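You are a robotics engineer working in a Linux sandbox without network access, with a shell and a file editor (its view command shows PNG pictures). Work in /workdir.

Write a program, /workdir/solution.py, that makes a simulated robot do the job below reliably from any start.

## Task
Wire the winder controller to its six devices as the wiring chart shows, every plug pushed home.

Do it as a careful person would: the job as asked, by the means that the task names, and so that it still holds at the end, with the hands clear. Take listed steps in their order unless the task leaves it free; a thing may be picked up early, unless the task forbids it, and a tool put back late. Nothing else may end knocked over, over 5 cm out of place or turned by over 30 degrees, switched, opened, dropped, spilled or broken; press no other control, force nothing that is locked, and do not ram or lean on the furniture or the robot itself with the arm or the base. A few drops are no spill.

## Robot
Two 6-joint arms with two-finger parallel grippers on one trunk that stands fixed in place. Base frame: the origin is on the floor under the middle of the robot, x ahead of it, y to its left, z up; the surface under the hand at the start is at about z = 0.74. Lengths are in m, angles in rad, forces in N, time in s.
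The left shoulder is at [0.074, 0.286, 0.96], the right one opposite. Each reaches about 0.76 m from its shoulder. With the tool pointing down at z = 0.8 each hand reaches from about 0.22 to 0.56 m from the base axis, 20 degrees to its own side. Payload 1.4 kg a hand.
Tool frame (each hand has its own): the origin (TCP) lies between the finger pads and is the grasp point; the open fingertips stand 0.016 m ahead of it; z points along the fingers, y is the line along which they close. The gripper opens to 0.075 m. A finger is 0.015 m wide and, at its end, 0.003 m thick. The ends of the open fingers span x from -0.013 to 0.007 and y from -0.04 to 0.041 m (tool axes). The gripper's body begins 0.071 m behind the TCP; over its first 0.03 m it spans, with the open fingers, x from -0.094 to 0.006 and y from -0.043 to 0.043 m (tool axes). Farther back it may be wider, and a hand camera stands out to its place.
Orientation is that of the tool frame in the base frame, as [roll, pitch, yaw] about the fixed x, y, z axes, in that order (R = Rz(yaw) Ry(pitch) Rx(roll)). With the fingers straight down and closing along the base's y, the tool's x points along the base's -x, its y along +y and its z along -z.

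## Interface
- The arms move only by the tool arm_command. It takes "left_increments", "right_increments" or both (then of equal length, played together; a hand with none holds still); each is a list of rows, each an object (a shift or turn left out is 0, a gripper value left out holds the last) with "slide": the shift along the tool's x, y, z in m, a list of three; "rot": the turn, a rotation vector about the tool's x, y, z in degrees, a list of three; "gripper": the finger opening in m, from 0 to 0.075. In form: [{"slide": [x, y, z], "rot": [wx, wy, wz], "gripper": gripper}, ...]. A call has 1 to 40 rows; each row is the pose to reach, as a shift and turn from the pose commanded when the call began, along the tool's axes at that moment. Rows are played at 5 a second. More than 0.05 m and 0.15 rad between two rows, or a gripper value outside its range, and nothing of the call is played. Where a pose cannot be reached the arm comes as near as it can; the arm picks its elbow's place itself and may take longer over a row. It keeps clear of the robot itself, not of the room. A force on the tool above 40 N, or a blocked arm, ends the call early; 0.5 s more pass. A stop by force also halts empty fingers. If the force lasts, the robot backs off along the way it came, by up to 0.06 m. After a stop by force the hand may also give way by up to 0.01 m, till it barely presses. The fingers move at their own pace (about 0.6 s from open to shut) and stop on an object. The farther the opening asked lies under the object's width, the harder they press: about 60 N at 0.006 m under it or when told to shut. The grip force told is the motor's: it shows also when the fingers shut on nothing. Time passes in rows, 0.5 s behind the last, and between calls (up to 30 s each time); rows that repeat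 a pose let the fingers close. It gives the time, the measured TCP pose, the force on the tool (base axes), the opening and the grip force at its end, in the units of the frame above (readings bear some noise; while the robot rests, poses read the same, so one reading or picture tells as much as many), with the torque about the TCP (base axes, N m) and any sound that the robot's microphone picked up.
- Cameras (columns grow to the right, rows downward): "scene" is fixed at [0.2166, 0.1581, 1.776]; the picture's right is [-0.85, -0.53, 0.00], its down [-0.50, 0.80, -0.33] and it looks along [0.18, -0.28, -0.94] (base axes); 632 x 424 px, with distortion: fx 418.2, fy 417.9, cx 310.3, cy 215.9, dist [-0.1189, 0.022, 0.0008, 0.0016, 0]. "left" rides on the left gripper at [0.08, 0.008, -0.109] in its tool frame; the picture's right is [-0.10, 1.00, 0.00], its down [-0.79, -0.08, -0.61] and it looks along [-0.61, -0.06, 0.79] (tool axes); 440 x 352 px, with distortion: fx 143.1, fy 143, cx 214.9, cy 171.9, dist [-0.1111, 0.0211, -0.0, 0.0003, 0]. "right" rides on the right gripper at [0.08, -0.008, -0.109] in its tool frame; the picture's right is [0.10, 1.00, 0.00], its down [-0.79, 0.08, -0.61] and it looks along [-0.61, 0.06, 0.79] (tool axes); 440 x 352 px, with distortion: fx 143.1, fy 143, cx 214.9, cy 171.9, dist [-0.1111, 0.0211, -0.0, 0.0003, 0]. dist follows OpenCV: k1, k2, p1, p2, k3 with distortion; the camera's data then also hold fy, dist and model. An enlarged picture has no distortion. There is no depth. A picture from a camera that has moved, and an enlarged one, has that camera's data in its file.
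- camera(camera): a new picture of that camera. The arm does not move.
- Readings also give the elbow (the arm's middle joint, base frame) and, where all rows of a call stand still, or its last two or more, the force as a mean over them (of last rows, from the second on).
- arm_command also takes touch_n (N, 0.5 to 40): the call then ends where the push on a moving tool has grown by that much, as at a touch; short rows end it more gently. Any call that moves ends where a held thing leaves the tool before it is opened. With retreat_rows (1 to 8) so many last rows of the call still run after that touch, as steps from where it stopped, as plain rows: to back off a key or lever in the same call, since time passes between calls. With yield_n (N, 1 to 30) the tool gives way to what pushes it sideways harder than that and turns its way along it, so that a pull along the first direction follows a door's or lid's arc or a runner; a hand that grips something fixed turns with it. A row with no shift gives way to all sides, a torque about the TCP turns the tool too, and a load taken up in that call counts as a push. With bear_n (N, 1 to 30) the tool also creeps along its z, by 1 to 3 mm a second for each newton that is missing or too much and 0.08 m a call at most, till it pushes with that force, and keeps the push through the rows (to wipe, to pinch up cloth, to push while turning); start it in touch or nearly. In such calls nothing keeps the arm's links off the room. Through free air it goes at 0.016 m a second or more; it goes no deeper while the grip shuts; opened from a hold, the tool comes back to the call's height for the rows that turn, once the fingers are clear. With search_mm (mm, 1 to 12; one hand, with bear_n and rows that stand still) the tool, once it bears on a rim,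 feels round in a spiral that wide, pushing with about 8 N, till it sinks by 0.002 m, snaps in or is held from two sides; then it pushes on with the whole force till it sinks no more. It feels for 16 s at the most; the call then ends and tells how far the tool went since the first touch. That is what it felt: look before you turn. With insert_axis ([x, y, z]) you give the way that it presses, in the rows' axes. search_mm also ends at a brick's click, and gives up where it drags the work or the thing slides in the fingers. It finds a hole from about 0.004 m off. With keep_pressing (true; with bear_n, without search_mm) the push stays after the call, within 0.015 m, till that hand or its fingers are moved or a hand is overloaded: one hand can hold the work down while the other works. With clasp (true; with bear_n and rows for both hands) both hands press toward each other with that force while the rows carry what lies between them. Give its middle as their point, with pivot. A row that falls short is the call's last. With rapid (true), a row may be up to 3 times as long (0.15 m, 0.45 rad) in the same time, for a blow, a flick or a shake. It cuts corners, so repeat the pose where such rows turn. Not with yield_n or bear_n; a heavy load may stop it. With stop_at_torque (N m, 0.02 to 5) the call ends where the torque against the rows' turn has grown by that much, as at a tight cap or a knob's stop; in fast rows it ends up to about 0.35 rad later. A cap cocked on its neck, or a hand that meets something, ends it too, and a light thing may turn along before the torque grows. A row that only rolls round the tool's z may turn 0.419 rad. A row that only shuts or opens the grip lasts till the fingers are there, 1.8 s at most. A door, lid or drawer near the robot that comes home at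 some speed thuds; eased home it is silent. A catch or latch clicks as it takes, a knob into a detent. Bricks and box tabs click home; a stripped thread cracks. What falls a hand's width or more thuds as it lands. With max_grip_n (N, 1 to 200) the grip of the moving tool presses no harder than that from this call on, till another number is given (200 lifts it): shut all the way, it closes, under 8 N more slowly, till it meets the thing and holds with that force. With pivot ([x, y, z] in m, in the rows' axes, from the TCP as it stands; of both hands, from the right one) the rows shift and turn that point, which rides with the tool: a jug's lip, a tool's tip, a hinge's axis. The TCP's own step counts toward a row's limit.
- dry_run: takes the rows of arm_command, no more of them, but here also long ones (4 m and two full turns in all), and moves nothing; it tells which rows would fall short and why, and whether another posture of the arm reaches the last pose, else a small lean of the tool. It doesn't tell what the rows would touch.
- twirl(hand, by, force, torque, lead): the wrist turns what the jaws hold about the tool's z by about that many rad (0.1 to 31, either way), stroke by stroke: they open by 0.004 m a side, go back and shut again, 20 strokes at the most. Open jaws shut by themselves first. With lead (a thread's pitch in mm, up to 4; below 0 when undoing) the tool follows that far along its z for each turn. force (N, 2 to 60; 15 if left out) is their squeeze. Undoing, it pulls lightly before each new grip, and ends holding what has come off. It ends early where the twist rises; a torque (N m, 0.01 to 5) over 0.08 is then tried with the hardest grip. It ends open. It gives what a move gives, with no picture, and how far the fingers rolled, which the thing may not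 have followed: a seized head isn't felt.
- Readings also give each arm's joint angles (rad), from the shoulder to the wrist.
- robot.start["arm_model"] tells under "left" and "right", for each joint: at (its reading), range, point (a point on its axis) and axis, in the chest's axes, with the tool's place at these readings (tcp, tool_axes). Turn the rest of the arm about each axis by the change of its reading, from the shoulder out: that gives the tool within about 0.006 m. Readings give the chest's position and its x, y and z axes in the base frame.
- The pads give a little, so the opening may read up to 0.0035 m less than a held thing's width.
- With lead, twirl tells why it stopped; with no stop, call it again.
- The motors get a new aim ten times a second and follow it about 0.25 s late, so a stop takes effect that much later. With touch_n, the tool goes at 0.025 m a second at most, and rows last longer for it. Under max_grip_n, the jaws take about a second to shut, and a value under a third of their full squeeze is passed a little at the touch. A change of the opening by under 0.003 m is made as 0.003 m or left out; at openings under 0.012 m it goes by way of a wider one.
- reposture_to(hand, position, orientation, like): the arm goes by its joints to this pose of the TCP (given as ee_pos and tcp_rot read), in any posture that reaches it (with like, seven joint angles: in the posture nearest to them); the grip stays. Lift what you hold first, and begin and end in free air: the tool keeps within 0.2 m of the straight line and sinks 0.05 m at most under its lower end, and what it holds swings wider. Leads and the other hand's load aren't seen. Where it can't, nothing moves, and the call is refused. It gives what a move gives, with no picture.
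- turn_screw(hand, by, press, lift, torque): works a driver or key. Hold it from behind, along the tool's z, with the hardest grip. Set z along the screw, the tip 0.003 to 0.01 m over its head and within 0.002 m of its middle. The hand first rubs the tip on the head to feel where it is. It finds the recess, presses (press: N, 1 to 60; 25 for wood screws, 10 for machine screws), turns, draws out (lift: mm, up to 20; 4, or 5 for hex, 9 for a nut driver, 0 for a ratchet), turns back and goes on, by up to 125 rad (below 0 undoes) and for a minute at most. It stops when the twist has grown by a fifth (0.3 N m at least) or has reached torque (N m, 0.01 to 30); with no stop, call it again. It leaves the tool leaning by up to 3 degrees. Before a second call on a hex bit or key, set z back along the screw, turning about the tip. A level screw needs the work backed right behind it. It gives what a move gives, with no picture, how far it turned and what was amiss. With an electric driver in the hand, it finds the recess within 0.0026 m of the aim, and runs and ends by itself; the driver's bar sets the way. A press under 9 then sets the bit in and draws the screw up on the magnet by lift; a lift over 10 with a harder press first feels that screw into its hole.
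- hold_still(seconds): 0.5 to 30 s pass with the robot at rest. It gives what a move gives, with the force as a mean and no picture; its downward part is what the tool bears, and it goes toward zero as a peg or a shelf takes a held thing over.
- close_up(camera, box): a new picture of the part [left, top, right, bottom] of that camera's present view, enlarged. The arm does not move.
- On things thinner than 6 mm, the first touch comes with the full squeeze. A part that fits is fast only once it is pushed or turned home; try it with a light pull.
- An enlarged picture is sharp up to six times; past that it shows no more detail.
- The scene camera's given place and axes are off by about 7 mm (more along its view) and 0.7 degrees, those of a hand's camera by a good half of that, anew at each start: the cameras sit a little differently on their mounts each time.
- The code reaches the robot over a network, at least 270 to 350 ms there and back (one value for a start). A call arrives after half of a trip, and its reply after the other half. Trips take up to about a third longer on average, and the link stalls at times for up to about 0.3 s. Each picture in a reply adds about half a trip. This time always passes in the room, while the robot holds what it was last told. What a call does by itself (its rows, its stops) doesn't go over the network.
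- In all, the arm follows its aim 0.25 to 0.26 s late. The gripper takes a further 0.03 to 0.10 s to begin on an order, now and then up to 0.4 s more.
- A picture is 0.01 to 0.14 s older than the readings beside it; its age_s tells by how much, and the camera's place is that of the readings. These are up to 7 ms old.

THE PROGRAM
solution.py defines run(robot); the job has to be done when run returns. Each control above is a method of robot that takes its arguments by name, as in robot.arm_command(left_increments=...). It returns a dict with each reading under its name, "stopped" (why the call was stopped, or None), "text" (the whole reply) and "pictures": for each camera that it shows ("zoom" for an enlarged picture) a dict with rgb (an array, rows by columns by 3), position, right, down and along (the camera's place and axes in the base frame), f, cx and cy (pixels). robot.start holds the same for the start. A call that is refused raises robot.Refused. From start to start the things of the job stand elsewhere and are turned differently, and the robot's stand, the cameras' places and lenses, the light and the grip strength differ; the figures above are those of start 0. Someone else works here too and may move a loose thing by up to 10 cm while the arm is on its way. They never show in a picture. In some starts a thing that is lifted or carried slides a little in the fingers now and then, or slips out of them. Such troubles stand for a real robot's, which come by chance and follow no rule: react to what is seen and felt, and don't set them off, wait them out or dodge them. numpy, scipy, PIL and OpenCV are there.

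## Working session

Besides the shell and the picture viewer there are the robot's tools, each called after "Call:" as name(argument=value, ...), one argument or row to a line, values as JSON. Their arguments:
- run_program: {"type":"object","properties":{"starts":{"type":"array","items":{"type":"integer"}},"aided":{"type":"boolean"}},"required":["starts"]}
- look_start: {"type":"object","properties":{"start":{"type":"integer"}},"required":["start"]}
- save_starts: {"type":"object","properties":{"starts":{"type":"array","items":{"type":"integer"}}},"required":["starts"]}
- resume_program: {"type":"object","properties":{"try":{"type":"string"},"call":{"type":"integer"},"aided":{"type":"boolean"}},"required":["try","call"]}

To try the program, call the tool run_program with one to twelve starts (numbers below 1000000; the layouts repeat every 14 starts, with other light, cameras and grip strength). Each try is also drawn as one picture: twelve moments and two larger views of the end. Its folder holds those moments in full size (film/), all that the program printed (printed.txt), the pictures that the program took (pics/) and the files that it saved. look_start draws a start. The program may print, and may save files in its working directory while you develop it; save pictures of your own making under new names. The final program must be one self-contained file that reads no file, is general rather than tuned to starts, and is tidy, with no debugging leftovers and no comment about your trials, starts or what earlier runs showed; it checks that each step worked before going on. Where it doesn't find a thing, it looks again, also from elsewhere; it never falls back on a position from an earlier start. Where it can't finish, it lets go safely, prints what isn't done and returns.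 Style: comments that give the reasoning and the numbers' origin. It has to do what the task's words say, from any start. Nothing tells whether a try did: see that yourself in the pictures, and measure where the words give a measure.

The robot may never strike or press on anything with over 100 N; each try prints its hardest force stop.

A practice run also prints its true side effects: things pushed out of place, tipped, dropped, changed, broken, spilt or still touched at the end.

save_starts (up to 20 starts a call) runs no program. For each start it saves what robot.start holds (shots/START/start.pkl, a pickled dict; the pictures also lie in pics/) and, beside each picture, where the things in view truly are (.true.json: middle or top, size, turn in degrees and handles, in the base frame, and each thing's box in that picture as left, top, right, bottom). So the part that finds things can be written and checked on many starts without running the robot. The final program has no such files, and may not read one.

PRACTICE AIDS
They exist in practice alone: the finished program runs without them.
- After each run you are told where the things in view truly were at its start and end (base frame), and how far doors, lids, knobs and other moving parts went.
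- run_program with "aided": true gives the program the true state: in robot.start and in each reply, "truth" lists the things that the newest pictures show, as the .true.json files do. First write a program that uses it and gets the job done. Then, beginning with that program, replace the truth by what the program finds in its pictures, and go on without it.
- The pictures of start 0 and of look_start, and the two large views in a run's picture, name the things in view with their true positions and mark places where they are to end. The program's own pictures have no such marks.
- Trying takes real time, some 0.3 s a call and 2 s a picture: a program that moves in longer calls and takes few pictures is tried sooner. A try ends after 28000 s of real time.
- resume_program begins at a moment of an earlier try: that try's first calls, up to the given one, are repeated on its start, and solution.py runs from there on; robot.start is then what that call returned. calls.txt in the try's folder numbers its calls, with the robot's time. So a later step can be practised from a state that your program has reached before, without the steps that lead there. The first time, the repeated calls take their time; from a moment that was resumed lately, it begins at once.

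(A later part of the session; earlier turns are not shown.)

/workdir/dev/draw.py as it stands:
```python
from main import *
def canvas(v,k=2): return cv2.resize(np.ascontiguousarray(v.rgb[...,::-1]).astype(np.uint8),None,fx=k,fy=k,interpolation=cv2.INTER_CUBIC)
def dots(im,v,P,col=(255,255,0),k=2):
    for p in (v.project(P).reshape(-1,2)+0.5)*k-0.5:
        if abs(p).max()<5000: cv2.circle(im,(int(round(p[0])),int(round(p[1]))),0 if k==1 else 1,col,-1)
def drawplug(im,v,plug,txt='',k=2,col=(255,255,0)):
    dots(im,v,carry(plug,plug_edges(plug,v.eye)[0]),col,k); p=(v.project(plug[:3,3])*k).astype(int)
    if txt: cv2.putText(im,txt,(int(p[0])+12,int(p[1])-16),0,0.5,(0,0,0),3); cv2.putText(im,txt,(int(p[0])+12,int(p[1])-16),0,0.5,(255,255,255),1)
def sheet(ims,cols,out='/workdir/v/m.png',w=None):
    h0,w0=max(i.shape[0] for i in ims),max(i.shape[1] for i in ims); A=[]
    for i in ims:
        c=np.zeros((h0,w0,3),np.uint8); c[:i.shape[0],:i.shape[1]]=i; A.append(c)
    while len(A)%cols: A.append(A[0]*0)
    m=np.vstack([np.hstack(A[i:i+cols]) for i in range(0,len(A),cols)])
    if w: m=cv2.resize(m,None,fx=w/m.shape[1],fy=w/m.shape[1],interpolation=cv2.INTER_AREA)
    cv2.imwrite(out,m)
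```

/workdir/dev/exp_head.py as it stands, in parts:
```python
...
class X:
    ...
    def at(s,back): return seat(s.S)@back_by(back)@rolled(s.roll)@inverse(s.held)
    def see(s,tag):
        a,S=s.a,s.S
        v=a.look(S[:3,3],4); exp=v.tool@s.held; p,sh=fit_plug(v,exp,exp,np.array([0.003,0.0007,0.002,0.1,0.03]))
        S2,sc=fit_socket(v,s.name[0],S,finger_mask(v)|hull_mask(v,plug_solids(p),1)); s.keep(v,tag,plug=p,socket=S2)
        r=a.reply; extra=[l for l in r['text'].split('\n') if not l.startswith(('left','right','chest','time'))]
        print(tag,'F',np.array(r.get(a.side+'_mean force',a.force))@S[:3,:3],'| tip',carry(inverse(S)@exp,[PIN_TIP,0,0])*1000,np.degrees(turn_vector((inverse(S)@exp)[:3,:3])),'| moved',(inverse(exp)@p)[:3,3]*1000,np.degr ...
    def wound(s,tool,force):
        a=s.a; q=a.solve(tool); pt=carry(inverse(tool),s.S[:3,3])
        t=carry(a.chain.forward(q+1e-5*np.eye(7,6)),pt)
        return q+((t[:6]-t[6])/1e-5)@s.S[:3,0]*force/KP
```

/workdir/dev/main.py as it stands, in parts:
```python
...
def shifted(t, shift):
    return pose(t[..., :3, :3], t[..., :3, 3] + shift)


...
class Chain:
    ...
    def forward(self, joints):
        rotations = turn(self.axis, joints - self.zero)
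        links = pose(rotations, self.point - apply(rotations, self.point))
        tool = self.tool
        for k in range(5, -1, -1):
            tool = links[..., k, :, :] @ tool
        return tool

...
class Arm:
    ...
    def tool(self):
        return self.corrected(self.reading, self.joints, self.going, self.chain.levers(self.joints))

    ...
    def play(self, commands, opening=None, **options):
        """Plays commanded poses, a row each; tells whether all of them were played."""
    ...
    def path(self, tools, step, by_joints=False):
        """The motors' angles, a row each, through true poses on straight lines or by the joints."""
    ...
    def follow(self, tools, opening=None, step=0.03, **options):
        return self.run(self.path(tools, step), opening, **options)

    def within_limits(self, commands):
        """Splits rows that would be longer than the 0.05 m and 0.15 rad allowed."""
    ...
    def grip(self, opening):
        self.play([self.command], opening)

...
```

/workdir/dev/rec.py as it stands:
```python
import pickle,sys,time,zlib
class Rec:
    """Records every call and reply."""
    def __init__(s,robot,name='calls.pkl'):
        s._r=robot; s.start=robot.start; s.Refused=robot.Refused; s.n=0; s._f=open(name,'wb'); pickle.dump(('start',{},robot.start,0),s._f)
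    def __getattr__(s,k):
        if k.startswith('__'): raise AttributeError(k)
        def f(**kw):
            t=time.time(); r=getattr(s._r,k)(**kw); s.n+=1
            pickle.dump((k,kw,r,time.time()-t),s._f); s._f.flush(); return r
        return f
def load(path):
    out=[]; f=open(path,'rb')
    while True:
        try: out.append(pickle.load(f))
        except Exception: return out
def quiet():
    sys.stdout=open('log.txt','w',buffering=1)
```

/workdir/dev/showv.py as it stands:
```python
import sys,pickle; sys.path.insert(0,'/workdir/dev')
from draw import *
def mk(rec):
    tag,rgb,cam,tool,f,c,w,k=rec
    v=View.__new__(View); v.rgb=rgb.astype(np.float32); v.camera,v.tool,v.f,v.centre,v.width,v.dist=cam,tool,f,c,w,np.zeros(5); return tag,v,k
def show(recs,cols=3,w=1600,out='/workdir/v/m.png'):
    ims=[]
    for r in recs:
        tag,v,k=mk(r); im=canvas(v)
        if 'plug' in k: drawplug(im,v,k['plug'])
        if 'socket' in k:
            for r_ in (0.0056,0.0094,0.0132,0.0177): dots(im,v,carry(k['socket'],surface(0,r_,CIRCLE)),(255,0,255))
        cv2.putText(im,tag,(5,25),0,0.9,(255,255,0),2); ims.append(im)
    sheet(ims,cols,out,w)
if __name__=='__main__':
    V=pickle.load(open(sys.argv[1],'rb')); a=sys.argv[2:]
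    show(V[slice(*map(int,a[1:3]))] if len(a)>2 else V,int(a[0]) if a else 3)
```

Call:
resume_program(
  try="010_start0",
  call=39,
)

```text
start 0: the program ran to its end; ended at 102 s after 25 calls; force stops 0; side effects: none; picture: runs/012_start0/film.png
truly, at the start (base frame, m): orange lead middle [0.342, -0.021, 0.743]; orange plug middle [0.319, 0.212, 0.748], turned 5.0 degrees; orange plug middle [0.364, -0.254, 0.748], turned -174.0 degrees; purple lead middle [0.52, -0.221, 0.743]; purple plug middle [0.467, 0.007, 0.748], turned 13.0 degrees; purple plug middle [0.573, -0.448, 0.748], turned -167.0 degrees; yellow lead middle [0.425, -0.181, 0.743]; yellow plug middle [0.401, 0.052, 0.748], turned 6.0 degrees; yellow plug middle [0.448, -0.413, 0.748], turned -175.0 degrees; red lead middle [0.302, -0.123, 0.743]; red plug middle [0.311, 0.111, 0.748], turned -2.0 degrees; red plug middle [0.292, -0.357, 0.748], turned 178.0 degrees; blue lead middle [0.527, -0.051, 0.743]; blue plug middle [0.537, 0.183, 0.748], turned -3.0 degrees; blue plug middle [0.516, -0.284, 0.749], turned 175.0 degrees; white lead middle [0.416, -0.035, 0.744]
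truly, at the end (base frame, m): orange lead middle [0.342, -0.021, 0.743]; orange plug middle [0.319, 0.212, 0.748], turned 5.0 degrees; orange plug middle [0.364, -0.254, 0.748], turned -174.0 degrees; purple lead middle [0.516, -0.221, 0.743]; purple plug middle [0.467, 0.007, 0.748], turned 13.0 degrees; purple plug middle [0.573, -0.448, 0.748], turned -166.0 degrees; yellow lead middle [0.425, -0.181, 0.743]; yellow plug middle [0.401, 0.052, 0.748], turned 6.0 degrees; yellow plug middle [0.448, -0.413, 0.748], turned -175.0 degrees; red lead middle [0.302, -0.123, 0.743]; red plug middle [0.311, 0.111, 0.748], turned -2.0 degrees; red plug middle [0.292, -0.357, 0.748], turned 178.0 degrees; blue lead middle [0.461, -0.181, 0.745]; blue plug middle [0.515, 0.046, 0.748], turned -12.0 degrees; blue plug middle [0.422, -0.412, 0.748], turned 177.0 degrees; white lead middle [0.416, -0.035, 0.744]
```

```bash
cd /workdir && d=$(ls -d runs/* | tail -1); cat $d/log.txt; python3 dev/showv.py $d/views.pkl 4
```

```text
16 F [-0.7  3.6 -1.6] | tip [-3.9 -2.2 -0.3] [-0.2  0.1 -0.2] | moved [-0.2 -0.   0. ] [ 0.   0.1 -0.1] 0.95 socket [ 0.   0.  -0.2] 0.97 w 0.0148 None []
4 F [-2.1 -3.5  0. ] | tip [ 1.9 -2.9 -2.7] [-0.5  1.2  0.5] | moved [-0.1 -0.1 -0.1] [ 0.   0.3 -0.4] 0.97 socket [-0.  -0.2  0.4] 0.94 w 0.0148 None []
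[-160.8  574.3 1902.7  555.9 2242.6 1436.4]
F4 F [-6.6 -1.8 -0.8] | tip [ 3.4 -3.  -2.6] [-0.5  1.   0.5] | moved [-0.1 -0.1 -0.1] [ 0.   0.3 -0.3] 0.95 socket [-0.  -0.2  0.8] 0.94 w 0.0148 None []
[-179.1  573.1 1900.2  543.4 2310.1 1436.7]
F8 F [-10.5  -2.6  -2. ] | tip [ 4.7 -2.9 -2.2] [-0.5  0.9  0.5] | moved [-0.1 -0.1 -0. ] [ 0.   0.2 -0.4] 0.97 socket [-0.  -0.2  1.4] 0.94 w 0.0148 None []
[-197.4  572.  1897.6  530.9 2377.6 1437. ]
F12 F [-13.8  -3.   -1.6] | tip [ 5.8 -2.9 -1.9] [-0.5  0.8  0.3] | moved [-0.1 -0.1 -0.1] [ 0.   0.3 -0.3] 0.97 socket [-0.  -0.2  2. ] 0.93 w 0.0148 None []
[-215.8  570.8 1895.   518.3 2445.2 1437.2]
F16 F [-17.5  -3.2  -1.1] | tip [ 6.8 -2.4 -1.5] [-0.3  0.6  0.2] | moved [-0.2 -0.2 -0. ] [ 0.   0.3 -0.5] 0.98 socket [0.  0.2 2.4] 0.93 w 0.0148 None []
[-234.1  569.7 1892.5  505.8 2512.7 1437.5]
F20 F [-21.   -3.   -1.7] | tip [ 8.5 -2.6 -1.2] [-0.2  0.5 -0.1] | moved [-0.  -0.1 -0.1] [ 0.   0.3 -0.4] 0.95 socket [0.  0.2 3.2] 0.94 w 0.0148 None []
[-252.4  568.5 1889.9  493.3 2580.3 1437.8]
F24 F [-24.1  -3.   -2.4] | tip [ 9.5 -2.2 -0.6] [-0.   0.3 -0.3] | moved [-0.2 -0.1 -0.1] [ 0.   0.4 -0.2] 0.97 socket [0.  0.6 4. ] 0.93 w 0.0148 None []
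[-270.8  567.4 1887.3  480.8 2647.8 1438.1]
F28 F [-27.8  -2.   -2.4] | tip [10.9 -2.1 -0.3] [ 0.2  0.1 -0.5] | moved [-0.2 -0.2  0. ] [ 0.   0.2 -0.6] 0.97 socket [0.  0.6 4.6] 0.93 w 0.0148 None []
relax F [-1.6 -3.1  0.2] | tip [ 2.2 -0.2 -2. ] [-0.3  1.9  0.3] | moved [-0.1 -0.1 -0.1] [ 0.   0.2 -0.4] 0.97 socket [ 0.  -0.4  0. ] 0.96 w 0.0148 None []
open F [-0.8 -2.6  0.4] | tip [ 7.1  0.2 -0.1] [-0.3  1.   0.1] | moved [-0.3 -0.2  0.7] [-0.  -3.9 -1.6] 0.43 socket [-0.  -0.2 -0.4] 0.93 w 0.0347 None []
away F [ 0.5  0.6 -2. ] | tip [-18.1   0.8  30.5] [-0.2  0.2 -0.2] | moved [-0.6 -0.7 -0.2] [0.  0.5 0.1] 0.35 socket [ 0.   0.6 -0.6] 0.92 w 0.0347 None []
```

View /workdir/v/m.png

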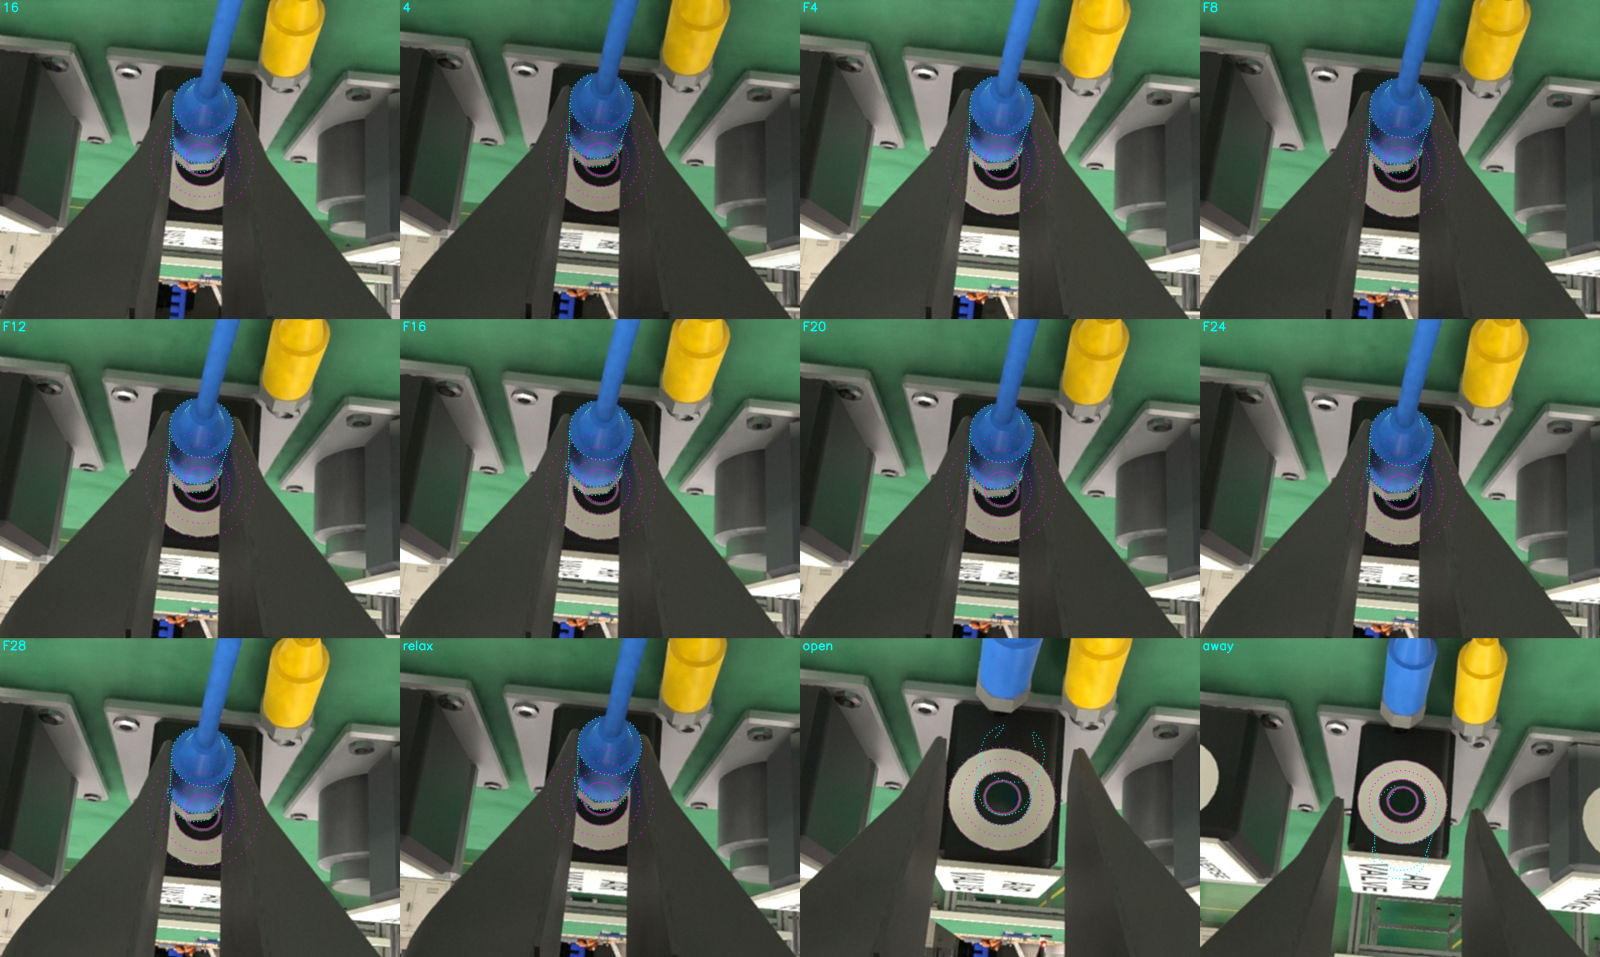

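```bash
cd /workdir && cat > solution.py <<'EOF'
import sys
sys.path.insert(0,'/workdir/dev')
from exp_head import *
def run(robot):
    x=X(robot,'/workdir/runs/010_start0/near.ck'); a=x.a
    a.follow([x.at(0.04)],step=0.01); a.follow([x.at(0.016)],step=0.005); x.see('16')
    a.follow([x.at(0.009)],step=0.004); x.see('9')
    ax=(a.tool[:3,:3].T@x.S[:3,0]).tolist(); t=a.reply['time']
    a.play([a.command]*3,bear_n=10,search_mm=6,insert_axis=ax); x.see('search'); print(a.reply['time']-t,a.reply['text'],a.reply.keys())
    a.play([a.command]*3); x.see('hold')
    a.grip(0.035); x.see('open')
EOF
```

```text
(no output)
```

Call:
resume_program(
  try="010_start0",
  call=39,
)

```text
start 0: the program ran to its end; ended at 104 s after 11 calls; force stops 0; side effects: none; picture: runs/013_start0/film.png
truly, at the start (base frame, m): orange lead middle [0.342, -0.021, 0.743]; orange plug middle [0.319, 0.212, 0.748], turned 5.0 degrees; orange plug middle [0.364, -0.254, 0.748], turned -174.0 degrees; purple lead middle [0.52, -0.221, 0.743]; purple plug middle [0.467, 0.007, 0.748], turned 13.0 degrees; purple plug middle [0.573, -0.448, 0.748], turned -167.0 degrees; yellow lead middle [0.425, -0.181, 0.743]; yellow plug middle [0.401, 0.052, 0.748], turned 6.0 degrees; yellow plug middle [0.448, -0.413, 0.748], turned -175.0 degrees; red lead middle [0.302, -0.123, 0.743]; red plug middle [0.311, 0.111, 0.748], turned -2.0 degrees; red plug middle [0.292, -0.357, 0.748], turned 178.0 degrees; blue lead middle [0.527, -0.051, 0.743]; blue plug middle [0.537, 0.183, 0.748], turned -3.0 degrees; blue plug middle [0.516, -0.284, 0.749], turned 175.0 degrees; white lead middle [0.416, -0.035, 0.744]
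truly, at the end (base frame, m): orange lead middle [0.342, -0.021, 0.743]; orange plug middle [0.319, 0.212, 0.748], turned 5.0 degrees; orange plug middle [0.364, -0.254, 0.748], turned -174.0 degrees; purple lead middle [0.516, -0.221, 0.743]; purple plug middle [0.467, 0.007, 0.748], turned 13.0 degrees; purple plug middle [0.573, -0.448, 0.748], turned -166.0 degrees; yellow lead middle [0.425, -0.181, 0.743]; yellow plug middle [0.401, 0.052, 0.748], turned 6.0 degrees; yellow plug middle [0.448, -0.413, 0.748], turned -175.0 degrees; red lead middle [0.302, -0.123, 0.743]; red plug middle [0.311, 0.111, 0.748], turned -2.0 degrees; red plug middle [0.292, -0.357, 0.748], turned 178.0 degrees; blue lead middle [0.458, -0.181, 0.746]; blue plug middle [0.515, 0.046, 0.748], turned -12.0 degrees; blue plug middle [0.424, -0.412, 0.748], turned -180.0 degrees; white lead middle [0.416, -0.035, 0.744]
```

```bash
cd /workdir && d=$(ls -d runs/* | tail -1); cat $d/log.txt | grep -v '^left\|^chest'; python3 dev/showv.py $d/views.pkl 3
```

```text
16 F [-0.8  4.1 -1.7] | tip [-3.2 -2.  -0.8] [-0.2  0.  -0.2] | moved [-0.2 -0.2  0. ] [ 0.   0.1 -0.5] 0.98 socket [ 0.   0.  -0.2] 0.96 w 0.0148 None []
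9 F [-1.6  3.9 -1.4] | tip [ 1.5 -2.7 -0.6] [-0.4  0.4  0.3] | moved [-0.2 -0.1  0.1] [ 0.  -0.1 -0.4] 0.91 socket [0.  0.  0.4] 0.96 w 0.0148 None []
search F [-8.8 -0.1  0.5] | tip [ 4.7  1.1 -7.9] [-1.9  9.1  3.1] | moved [-0.3 -0.1 -0. ] [ 0.   0.3 -0.3] 0.94 socket [-0.  -0.8  2. ] 0.92 w 0.0148 None ['the right tool went since the first touch: [0.0017, -0.001, 0.0009]']
19.39999999999999 time: 99.1
right_ee_pos: [0.4252, -0.4064, 0.7896]
right_tcp_rot: [-3.129, 0.454, 1.602]
right_wrist_force: [-2.1, 9.4, -2.2]
right_mean force: [0.01, 8.76, 0.55]
right_torque: [-0.02, -0.08, -0.04]
right_gripper_width: 0.0148
right_gripper_force: 60.3
right_joint angles: [-0.197, 0.572, 0.0, 1.874, 0.597, 2.016, 1.323]
right_elbow: [0.2199, -0.332, 1.182]
right joints allow a turn about the tool's z of: [0.698, -3.491]
the right tool went since the first touch: [0.0017, -0.001, 0.0009]
hold F [-9.5 -1.9 -2.5] | tip [ 4.7  1.2 -7.9] [-1.9  9.1  3.1] | moved [-0.2 -0.1 -0.1] [-0.   0.3 -0.2] 0.94 socket [-0.  -0.8  2. ] 0.92 w 0.0148 None []
open F [-4.6 -1.5 -1.9] | tip [28.6  1.3  1.5] [-1.3  5.2  1. ] | moved [ 0.7 -0.9  1.1] [ 0.  -3.   0.6] 0.26 socket [ 0.  -0.4  1.4] 0.90 w 0.0349 None []
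```

View /workdir/v/m.png

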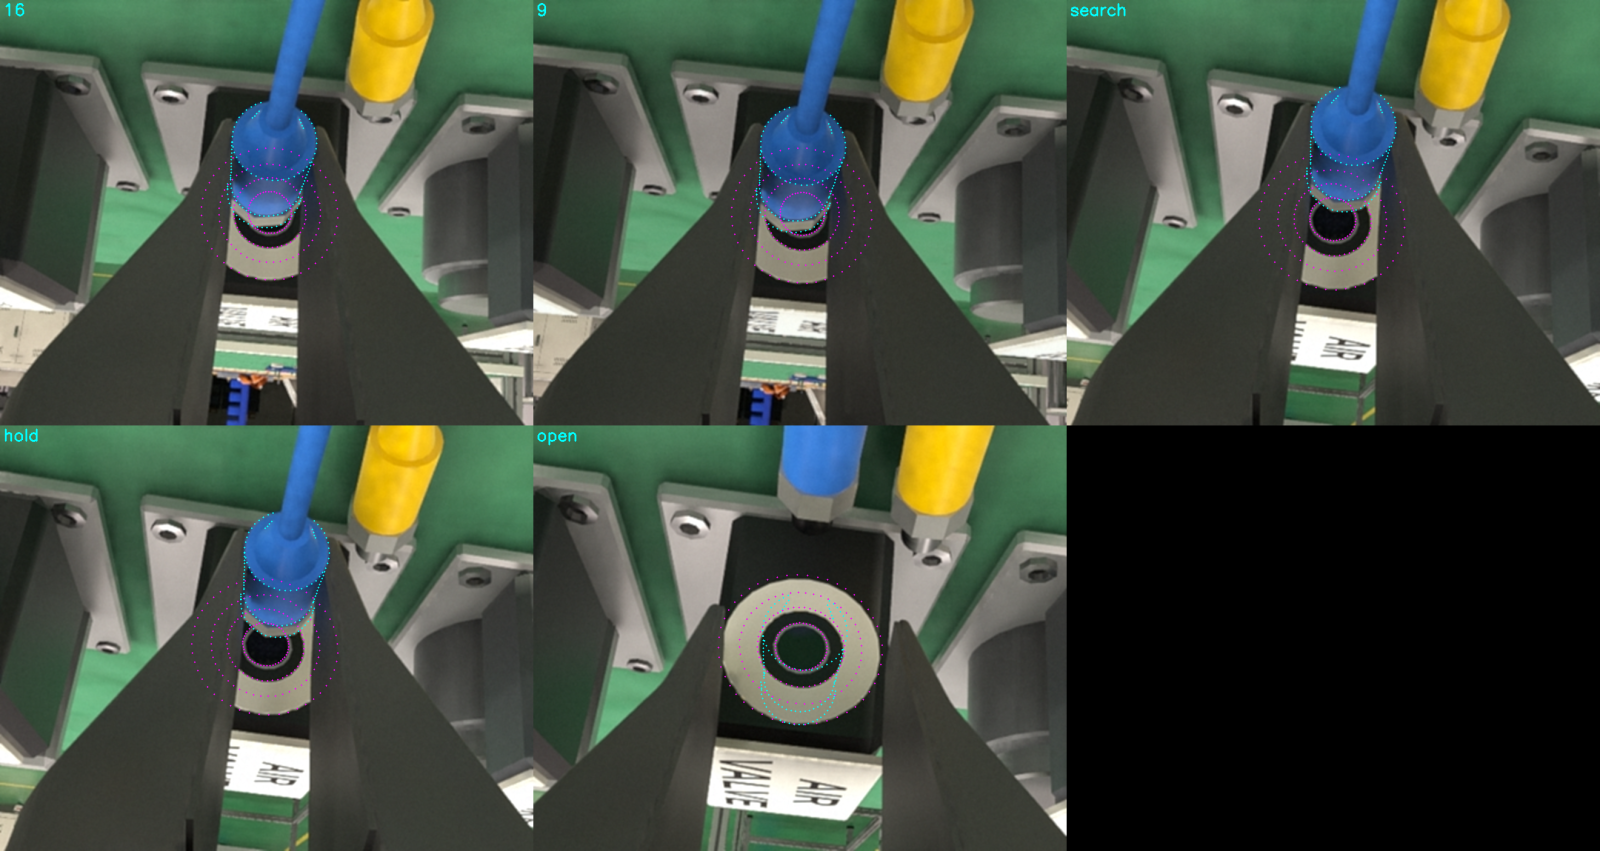

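```bash
cd /workdir && cat > solution.py <<'EOF'
import sys
sys.path.insert(0,'/workdir/dev')
from exp_head import *
def run(robot):
    x=X(robot,'/workdir/runs/010_start0/near.ck'); a=x.a; S=x.S
    a.follow([x.at(0.04)],step=0.01); a.follow([x.at(0.016)],step=0.005); x.see('16')
    k=np.arange(1,33); r=0.003*np.minimum(k/22,(32-k)/10); ang=k*2*np.pi/7
    offs=np.stack([0*k,r*np.cos(ang),r*np.sin(ang)],-1)@S[:3,:3].T
    path=[x.wound(x.at(0.012),0),x.wound(x.at(0.009),1.5)]+[x.wound(shifted(x.at(0.007),o),3) for o in offs]
    a.run(np.array(path)); x.see('spiral')
    for F in (4,8,12,16,20,24,28,32):
        q=x.wound(x.at(0.0),F)
        a.play(a.within_limits([a.chain.forward(q)]*3)); x.see('F%d'%F)
        if a.reply['stopped']: break
    a.play(a.within_limits([a.chain.forward(x.wound(x.at(0.0),0))]*3)); x.see('relax')
    a.grip(0.035); x.see('open')
EOF
```

```text
(no output)
```

Call:
resume_program(
  try="010_start0",
  call=39,
)

```text
start 0: the program ran to its end; ended at 107 s after 25 calls; force stops 0; side effects: none; picture: runs/014_start0/film.png
truly, at the start (base frame, m): orange lead middle [0.342, -0.021, 0.743]; orange plug middle [0.319, 0.212, 0.748], turned 5.0 degrees; orange plug middle [0.364, -0.254, 0.748], turned -174.0 degrees; purple lead middle [0.52, -0.221, 0.743]; purple plug middle [0.467, 0.007, 0.748], turned 13.0 degrees; purple plug middle [0.573, -0.448, 0.748], turned -167.0 degrees; yellow lead middle [0.425, -0.181, 0.743]; yellow plug middle [0.401, 0.052, 0.748], turned 6.0 degrees; yellow plug middle [0.448, -0.413, 0.748], turned -175.0 degrees; red lead middle [0.302, -0.123, 0.743]; red plug middle [0.311, 0.111, 0.748], turned -2.0 degrees; red plug middle [0.292, -0.357, 0.748], turned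 178.0 degrees; blue lead middle [0.527, -0.051, 0.743]; blue plug middle [0.537, 0.183, 0.748], turned -3.0 degrees; blue plug middle [0.516, -0.284, 0.749], turned 175.0 degrees; white lead middle [0.416, -0.035, 0.744]
truly, at the end (base frame, m): orange lead middle [0.342, -0.021, 0.743]; orange plug middle [0.319, 0.212, 0.748], turned 5.0 degrees; orange plug middle [0.364, -0.254, 0.748], turned -174.0 degrees; purple lead middle [0.516, -0.221, 0.743]; purple plug middle [0.467, 0.007, 0.748], turned 13.0 degrees; purple plug middle [0.573, -0.448, 0.748], turned -166.0 degrees; yellow lead middle [0.425, -0.181, 0.743]; yellow plug middle [0.401, 0.052, 0.748], turned 6.0 degrees; yellow plug middle [0.448, -0.413, 0.748], turned -175.0 degrees; red lead middle [0.302, -0.123, 0.743]; red plug middle [0.311, 0.111, 0.748], turned -2.0 degrees; red plug middle [0.292, -0.357, 0.748], turned 178.0 degrees; blue lead middle [0.461, -0.195, 0.754]; blue plug middle [0.512, 0.033, 0.748], turned -11.0 degrees; blue plug middle [0.425, -0.424, 0.782], turned 179.0 degrees; white lead middle [0.416, -0.035, 0.744]
```

```bash
cd /workdir && d=$(ls -d runs/* | tail -1); cat $d/log.txt | grep -v '^left\|^chest'; python3 dev/showv.py $d/views.pkl 4
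```

```text
16 F [-0.8  4.1 -1.7] | tip [-3.2 -2.  -0.8] [-0.2  0.  -0.2] | moved [-0.2 -0.2  0. ] [ 0.   0.1 -0.5] 0.98 socket [ 0.   0.  -0.2] 0.96 w 0.0148 None []
spiral F [-2.7 -1.7  0.2] | tip [6.5 0.1 0.7] [-0.2  0.   0.1] | moved [-0.5  0.3  0.5] [-0.  -0.9  0.9] 0.85 socket [-0.  -0.2  0.6] 0.99 w 0.0148 None []
F4 F [-5.9  0.4 -0.2] | tip [ 8.9 -0.   0.4] [-0.3  0.1  0.2] | moved [-0.4  0.2  0.2] [-0.  -0.1  0.5] 0.89 socket [ 0.  -0.4  0.6] 0.98 w 0.0148 None []
F8 F [-8.3 -0.8 -0.6] | tip [11.   0.2  0.9] [-0.2 -0.1  0.1] | moved [-0.6  0.2  0.3] [ 0.  -0.3  0.6] 0.89 socket [-0.  -0.2  1.2] 0.97 w 0.0148 None []
F12 F [-11.6   1.7  -0.4] | tip [13.1  0.1  1.2] [-0.1 -0.3 -0.1] | moved [-0.6 -0.   0.8] [-0.  -1.9 -0.1] 0.92 socket [ 0.  -0.4  1.6] 0.94 w 0.0148 None []
F16 F [-13.6  -0.2  -1.8] | tip [18.1  0.1  1.7] [ 0.3 -0.7 -0.7] | moved [-0.3 -0.1  0.3] [ 0.  -0.7 -0.1] 0.95 socket [-0.  -0.2  2.2] 0.89 w 0.0148 None ['heard: snap']
F20 F [-15.9   1.6  -2.3] | tip [19.5  0.3  2. ] [ 0.4 -0.9 -0.7] | moved [-0.3 -0.   0.3] [ 0.  -0.7 -0.1] 0.95 socket [0.  0.6 3.2] 0.85 w 0.0148 None []
F24 F [-19.4  -2.6  -2.2] | tip [20.5  0.4  2.2] [ 0.4 -1.1 -0.8] | moved [-0.4 -0.   0.4] [-0.  -0.7 -0.1] 0.94 socket [0.  0.8 3.4] 0.81 w 0.0148 None []
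F28 F [-22.9   0.8  -2.8] | tip [21.8  0.6  2.9] [ 0.5 -1.3 -0.8] | moved [-0.3  0.   0.3] [-0.  -0.6 -0. ] 0.95 socket [-0.   1.6  3.8] 0.75 w 0.0148 None []
F32 F [-26.7   0.6  -3. ] | tip [14.3 -0.2 -0.1] [ 0.2  1.3 -0.5] | moved [-0.4 -0.1  0.3] [-0.  -0.5 -0.2] 0.95 socket [-0.  -0.8  0.2] 0.98 w 0.0148 stopped in row 3 (right hand): the arm was blocked; the commanded pose is now the measured one ['stops so far: 1', 'stopped in row 3 (right hand): the arm was blocked; the commanded pose is now the measured one']
relax F [-0.4 -0.8  1.2] | tip [13.2  0.2  0. ] [0.2 0.1 0. ] | moved [-0.2  0.   0.3] [-0.  -0.6 -0. ] 0.95 socket [-0.  -0.2 -0.2] 0.98 w 0.0148 None ['stops so far: 1']
open F [ 0.  -1.9  1. ] | tip [18.8 -0.7  3.9] [ 0.  -1.9 -0.1] | moved [-1.9 -0.  -0.2] [-0.  11.4  1.5] 0.70 socket [-0.  -0.2  0. ] 0.90 w 0.0347 None ['stops so far: 1']
```

View /workdir/v/m.png

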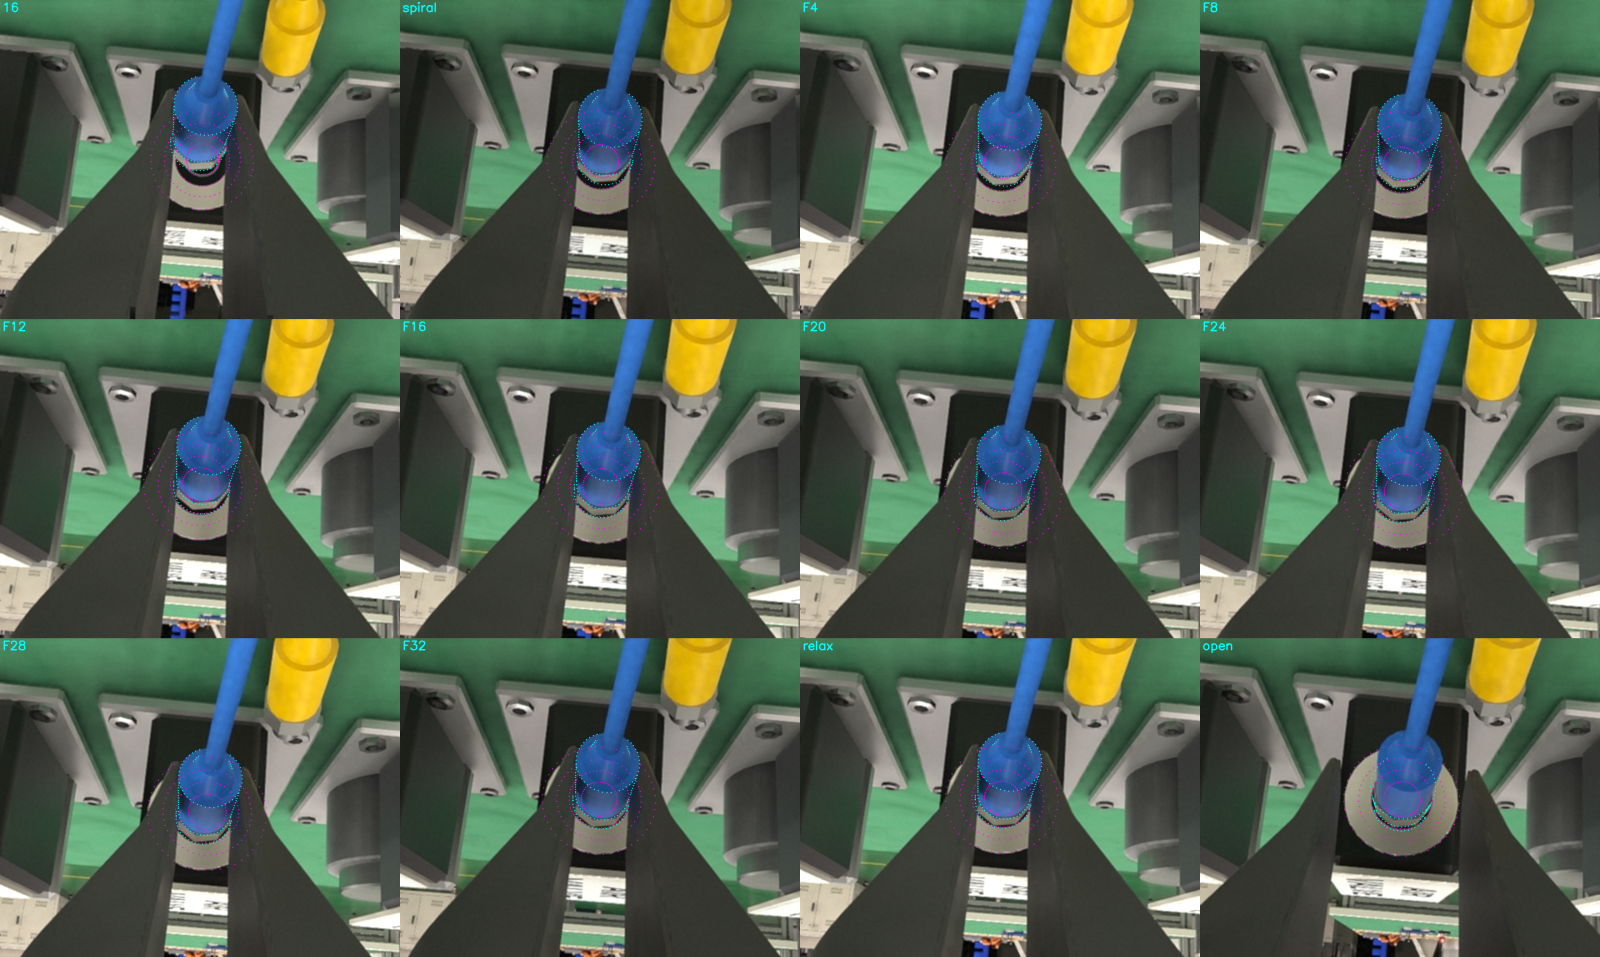

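```bash
cd /workdir && python3 - <<'EOF'
import sys; sys.path.insert(0,'dev')
import rec
for d in ('runs/010_start0','runs/014_start0'):
    C=rec.load(d+'/calls.pkl'); t=C[0][2]['time']; o=''
    for k,kw,r,dt in C[1:]:
        if k=='arm_command':
            n=len(kw.get('right_increments',kw.get('left_increments'))); o+=f"[{n}r {r['time']-t:.1f}s {dt:.1f}] "; t=r['time']
            if 'heard' in r['text']: print({k:v for k,v in r.items() if not k.startswith(('left','right','text'))})
        else: o+=f'p{dt:.1f} '
    print(o)
print(C[0][2].keys())
import pickle; st=pickle.load(open('shots/0/start.pkl','rb')); print(st['arm_model']['right']['range'])
EOF
```

```text
[13r 3.4s 10.3] [10r 2.8s 5.7] p2.7 p2.4 [6r 3.2s 6.8] p2.0 p1.7 [20r 6.0s 9.7] p3.4 p3.5 [7r 3.4s 4.9] p1.7 [26r 6.6s 15.5] p3.4 [22r 6.0s 15.3] [24r 5.7s 19.5] p2.8 p3.0 [14r 4.8s 12.3] p1.9 p3.2 [21r 6.1s 18.8] p2.1 p2.0 [9r 3.8s 11.1] p1.7 [12r 4.1s 9.8] [10r 3.1s 7.7] p1.4 [14r 4.2s 6.8] p1.8 [6r 2.6s 5.9] p3.4 [1r 1.9s 9.5] [4r 1.8s 12.6] p2.8 [6r 2.8s 14.9] [5r 1.9s 13.1] p2.2 
{'stopped': None, 'time': 94.3, 'chest position': [0.0, 0.0, 0.9601], 'chest axes': [[1.0, 0.0, 0.0], [0.0, 1.0, -0.0003], [0.0, 0.0003, 1.0]], 'heard': 'snap', 'pictures': {}}
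[2r 1.5s 9.0] [5r 1.9s 16.0] p3.8 [34r 8.2s 32.8] p2.0 [3r 2.0s 6.0] p2.0 [3r 2.1s 6.7] p1.8 [3r 2.0s 5.4] p1.9 [3r 2.1s 6.4] p1.6 [3r 2.0s 5.8] p1.8 [3r 2.1s 4.0] p1.8 [3r 1.9s 3.9] p1.8 [3r 2.3s 5.2] p1.9 [3r 2.0s 5.0] p1.8 [1r 1.9s 3.3] p1.3 
dict_keys(['stopped', 'text', 'time', 'left_ee_pos', 'left_tcp_rot', 'left_wrist_force', 'left_torque', 'left_gripper_width', 'left_gripper_force', 'left_joint angles', 'left_elbow', 'right_ee_pos', 'right_tcp_rot', 'right_wrist_force', 'right_torque', 'right_gripper_width', 'right_gripper_force', 'right_joint angles', 'right_elbow', 'chest position', 'chest axes', '3.86 times; it has an f, cx and cy of its own', 'pictures', 'arm_model'])
[[-2.58309, 3.01942], [-1.53589, 2.05949], [0.0, 0.0], [0.03491, 3.05433], [-1.53589, 1.53589], [0.03491, 3.10669], [-2.05949, 2.05949]]
```

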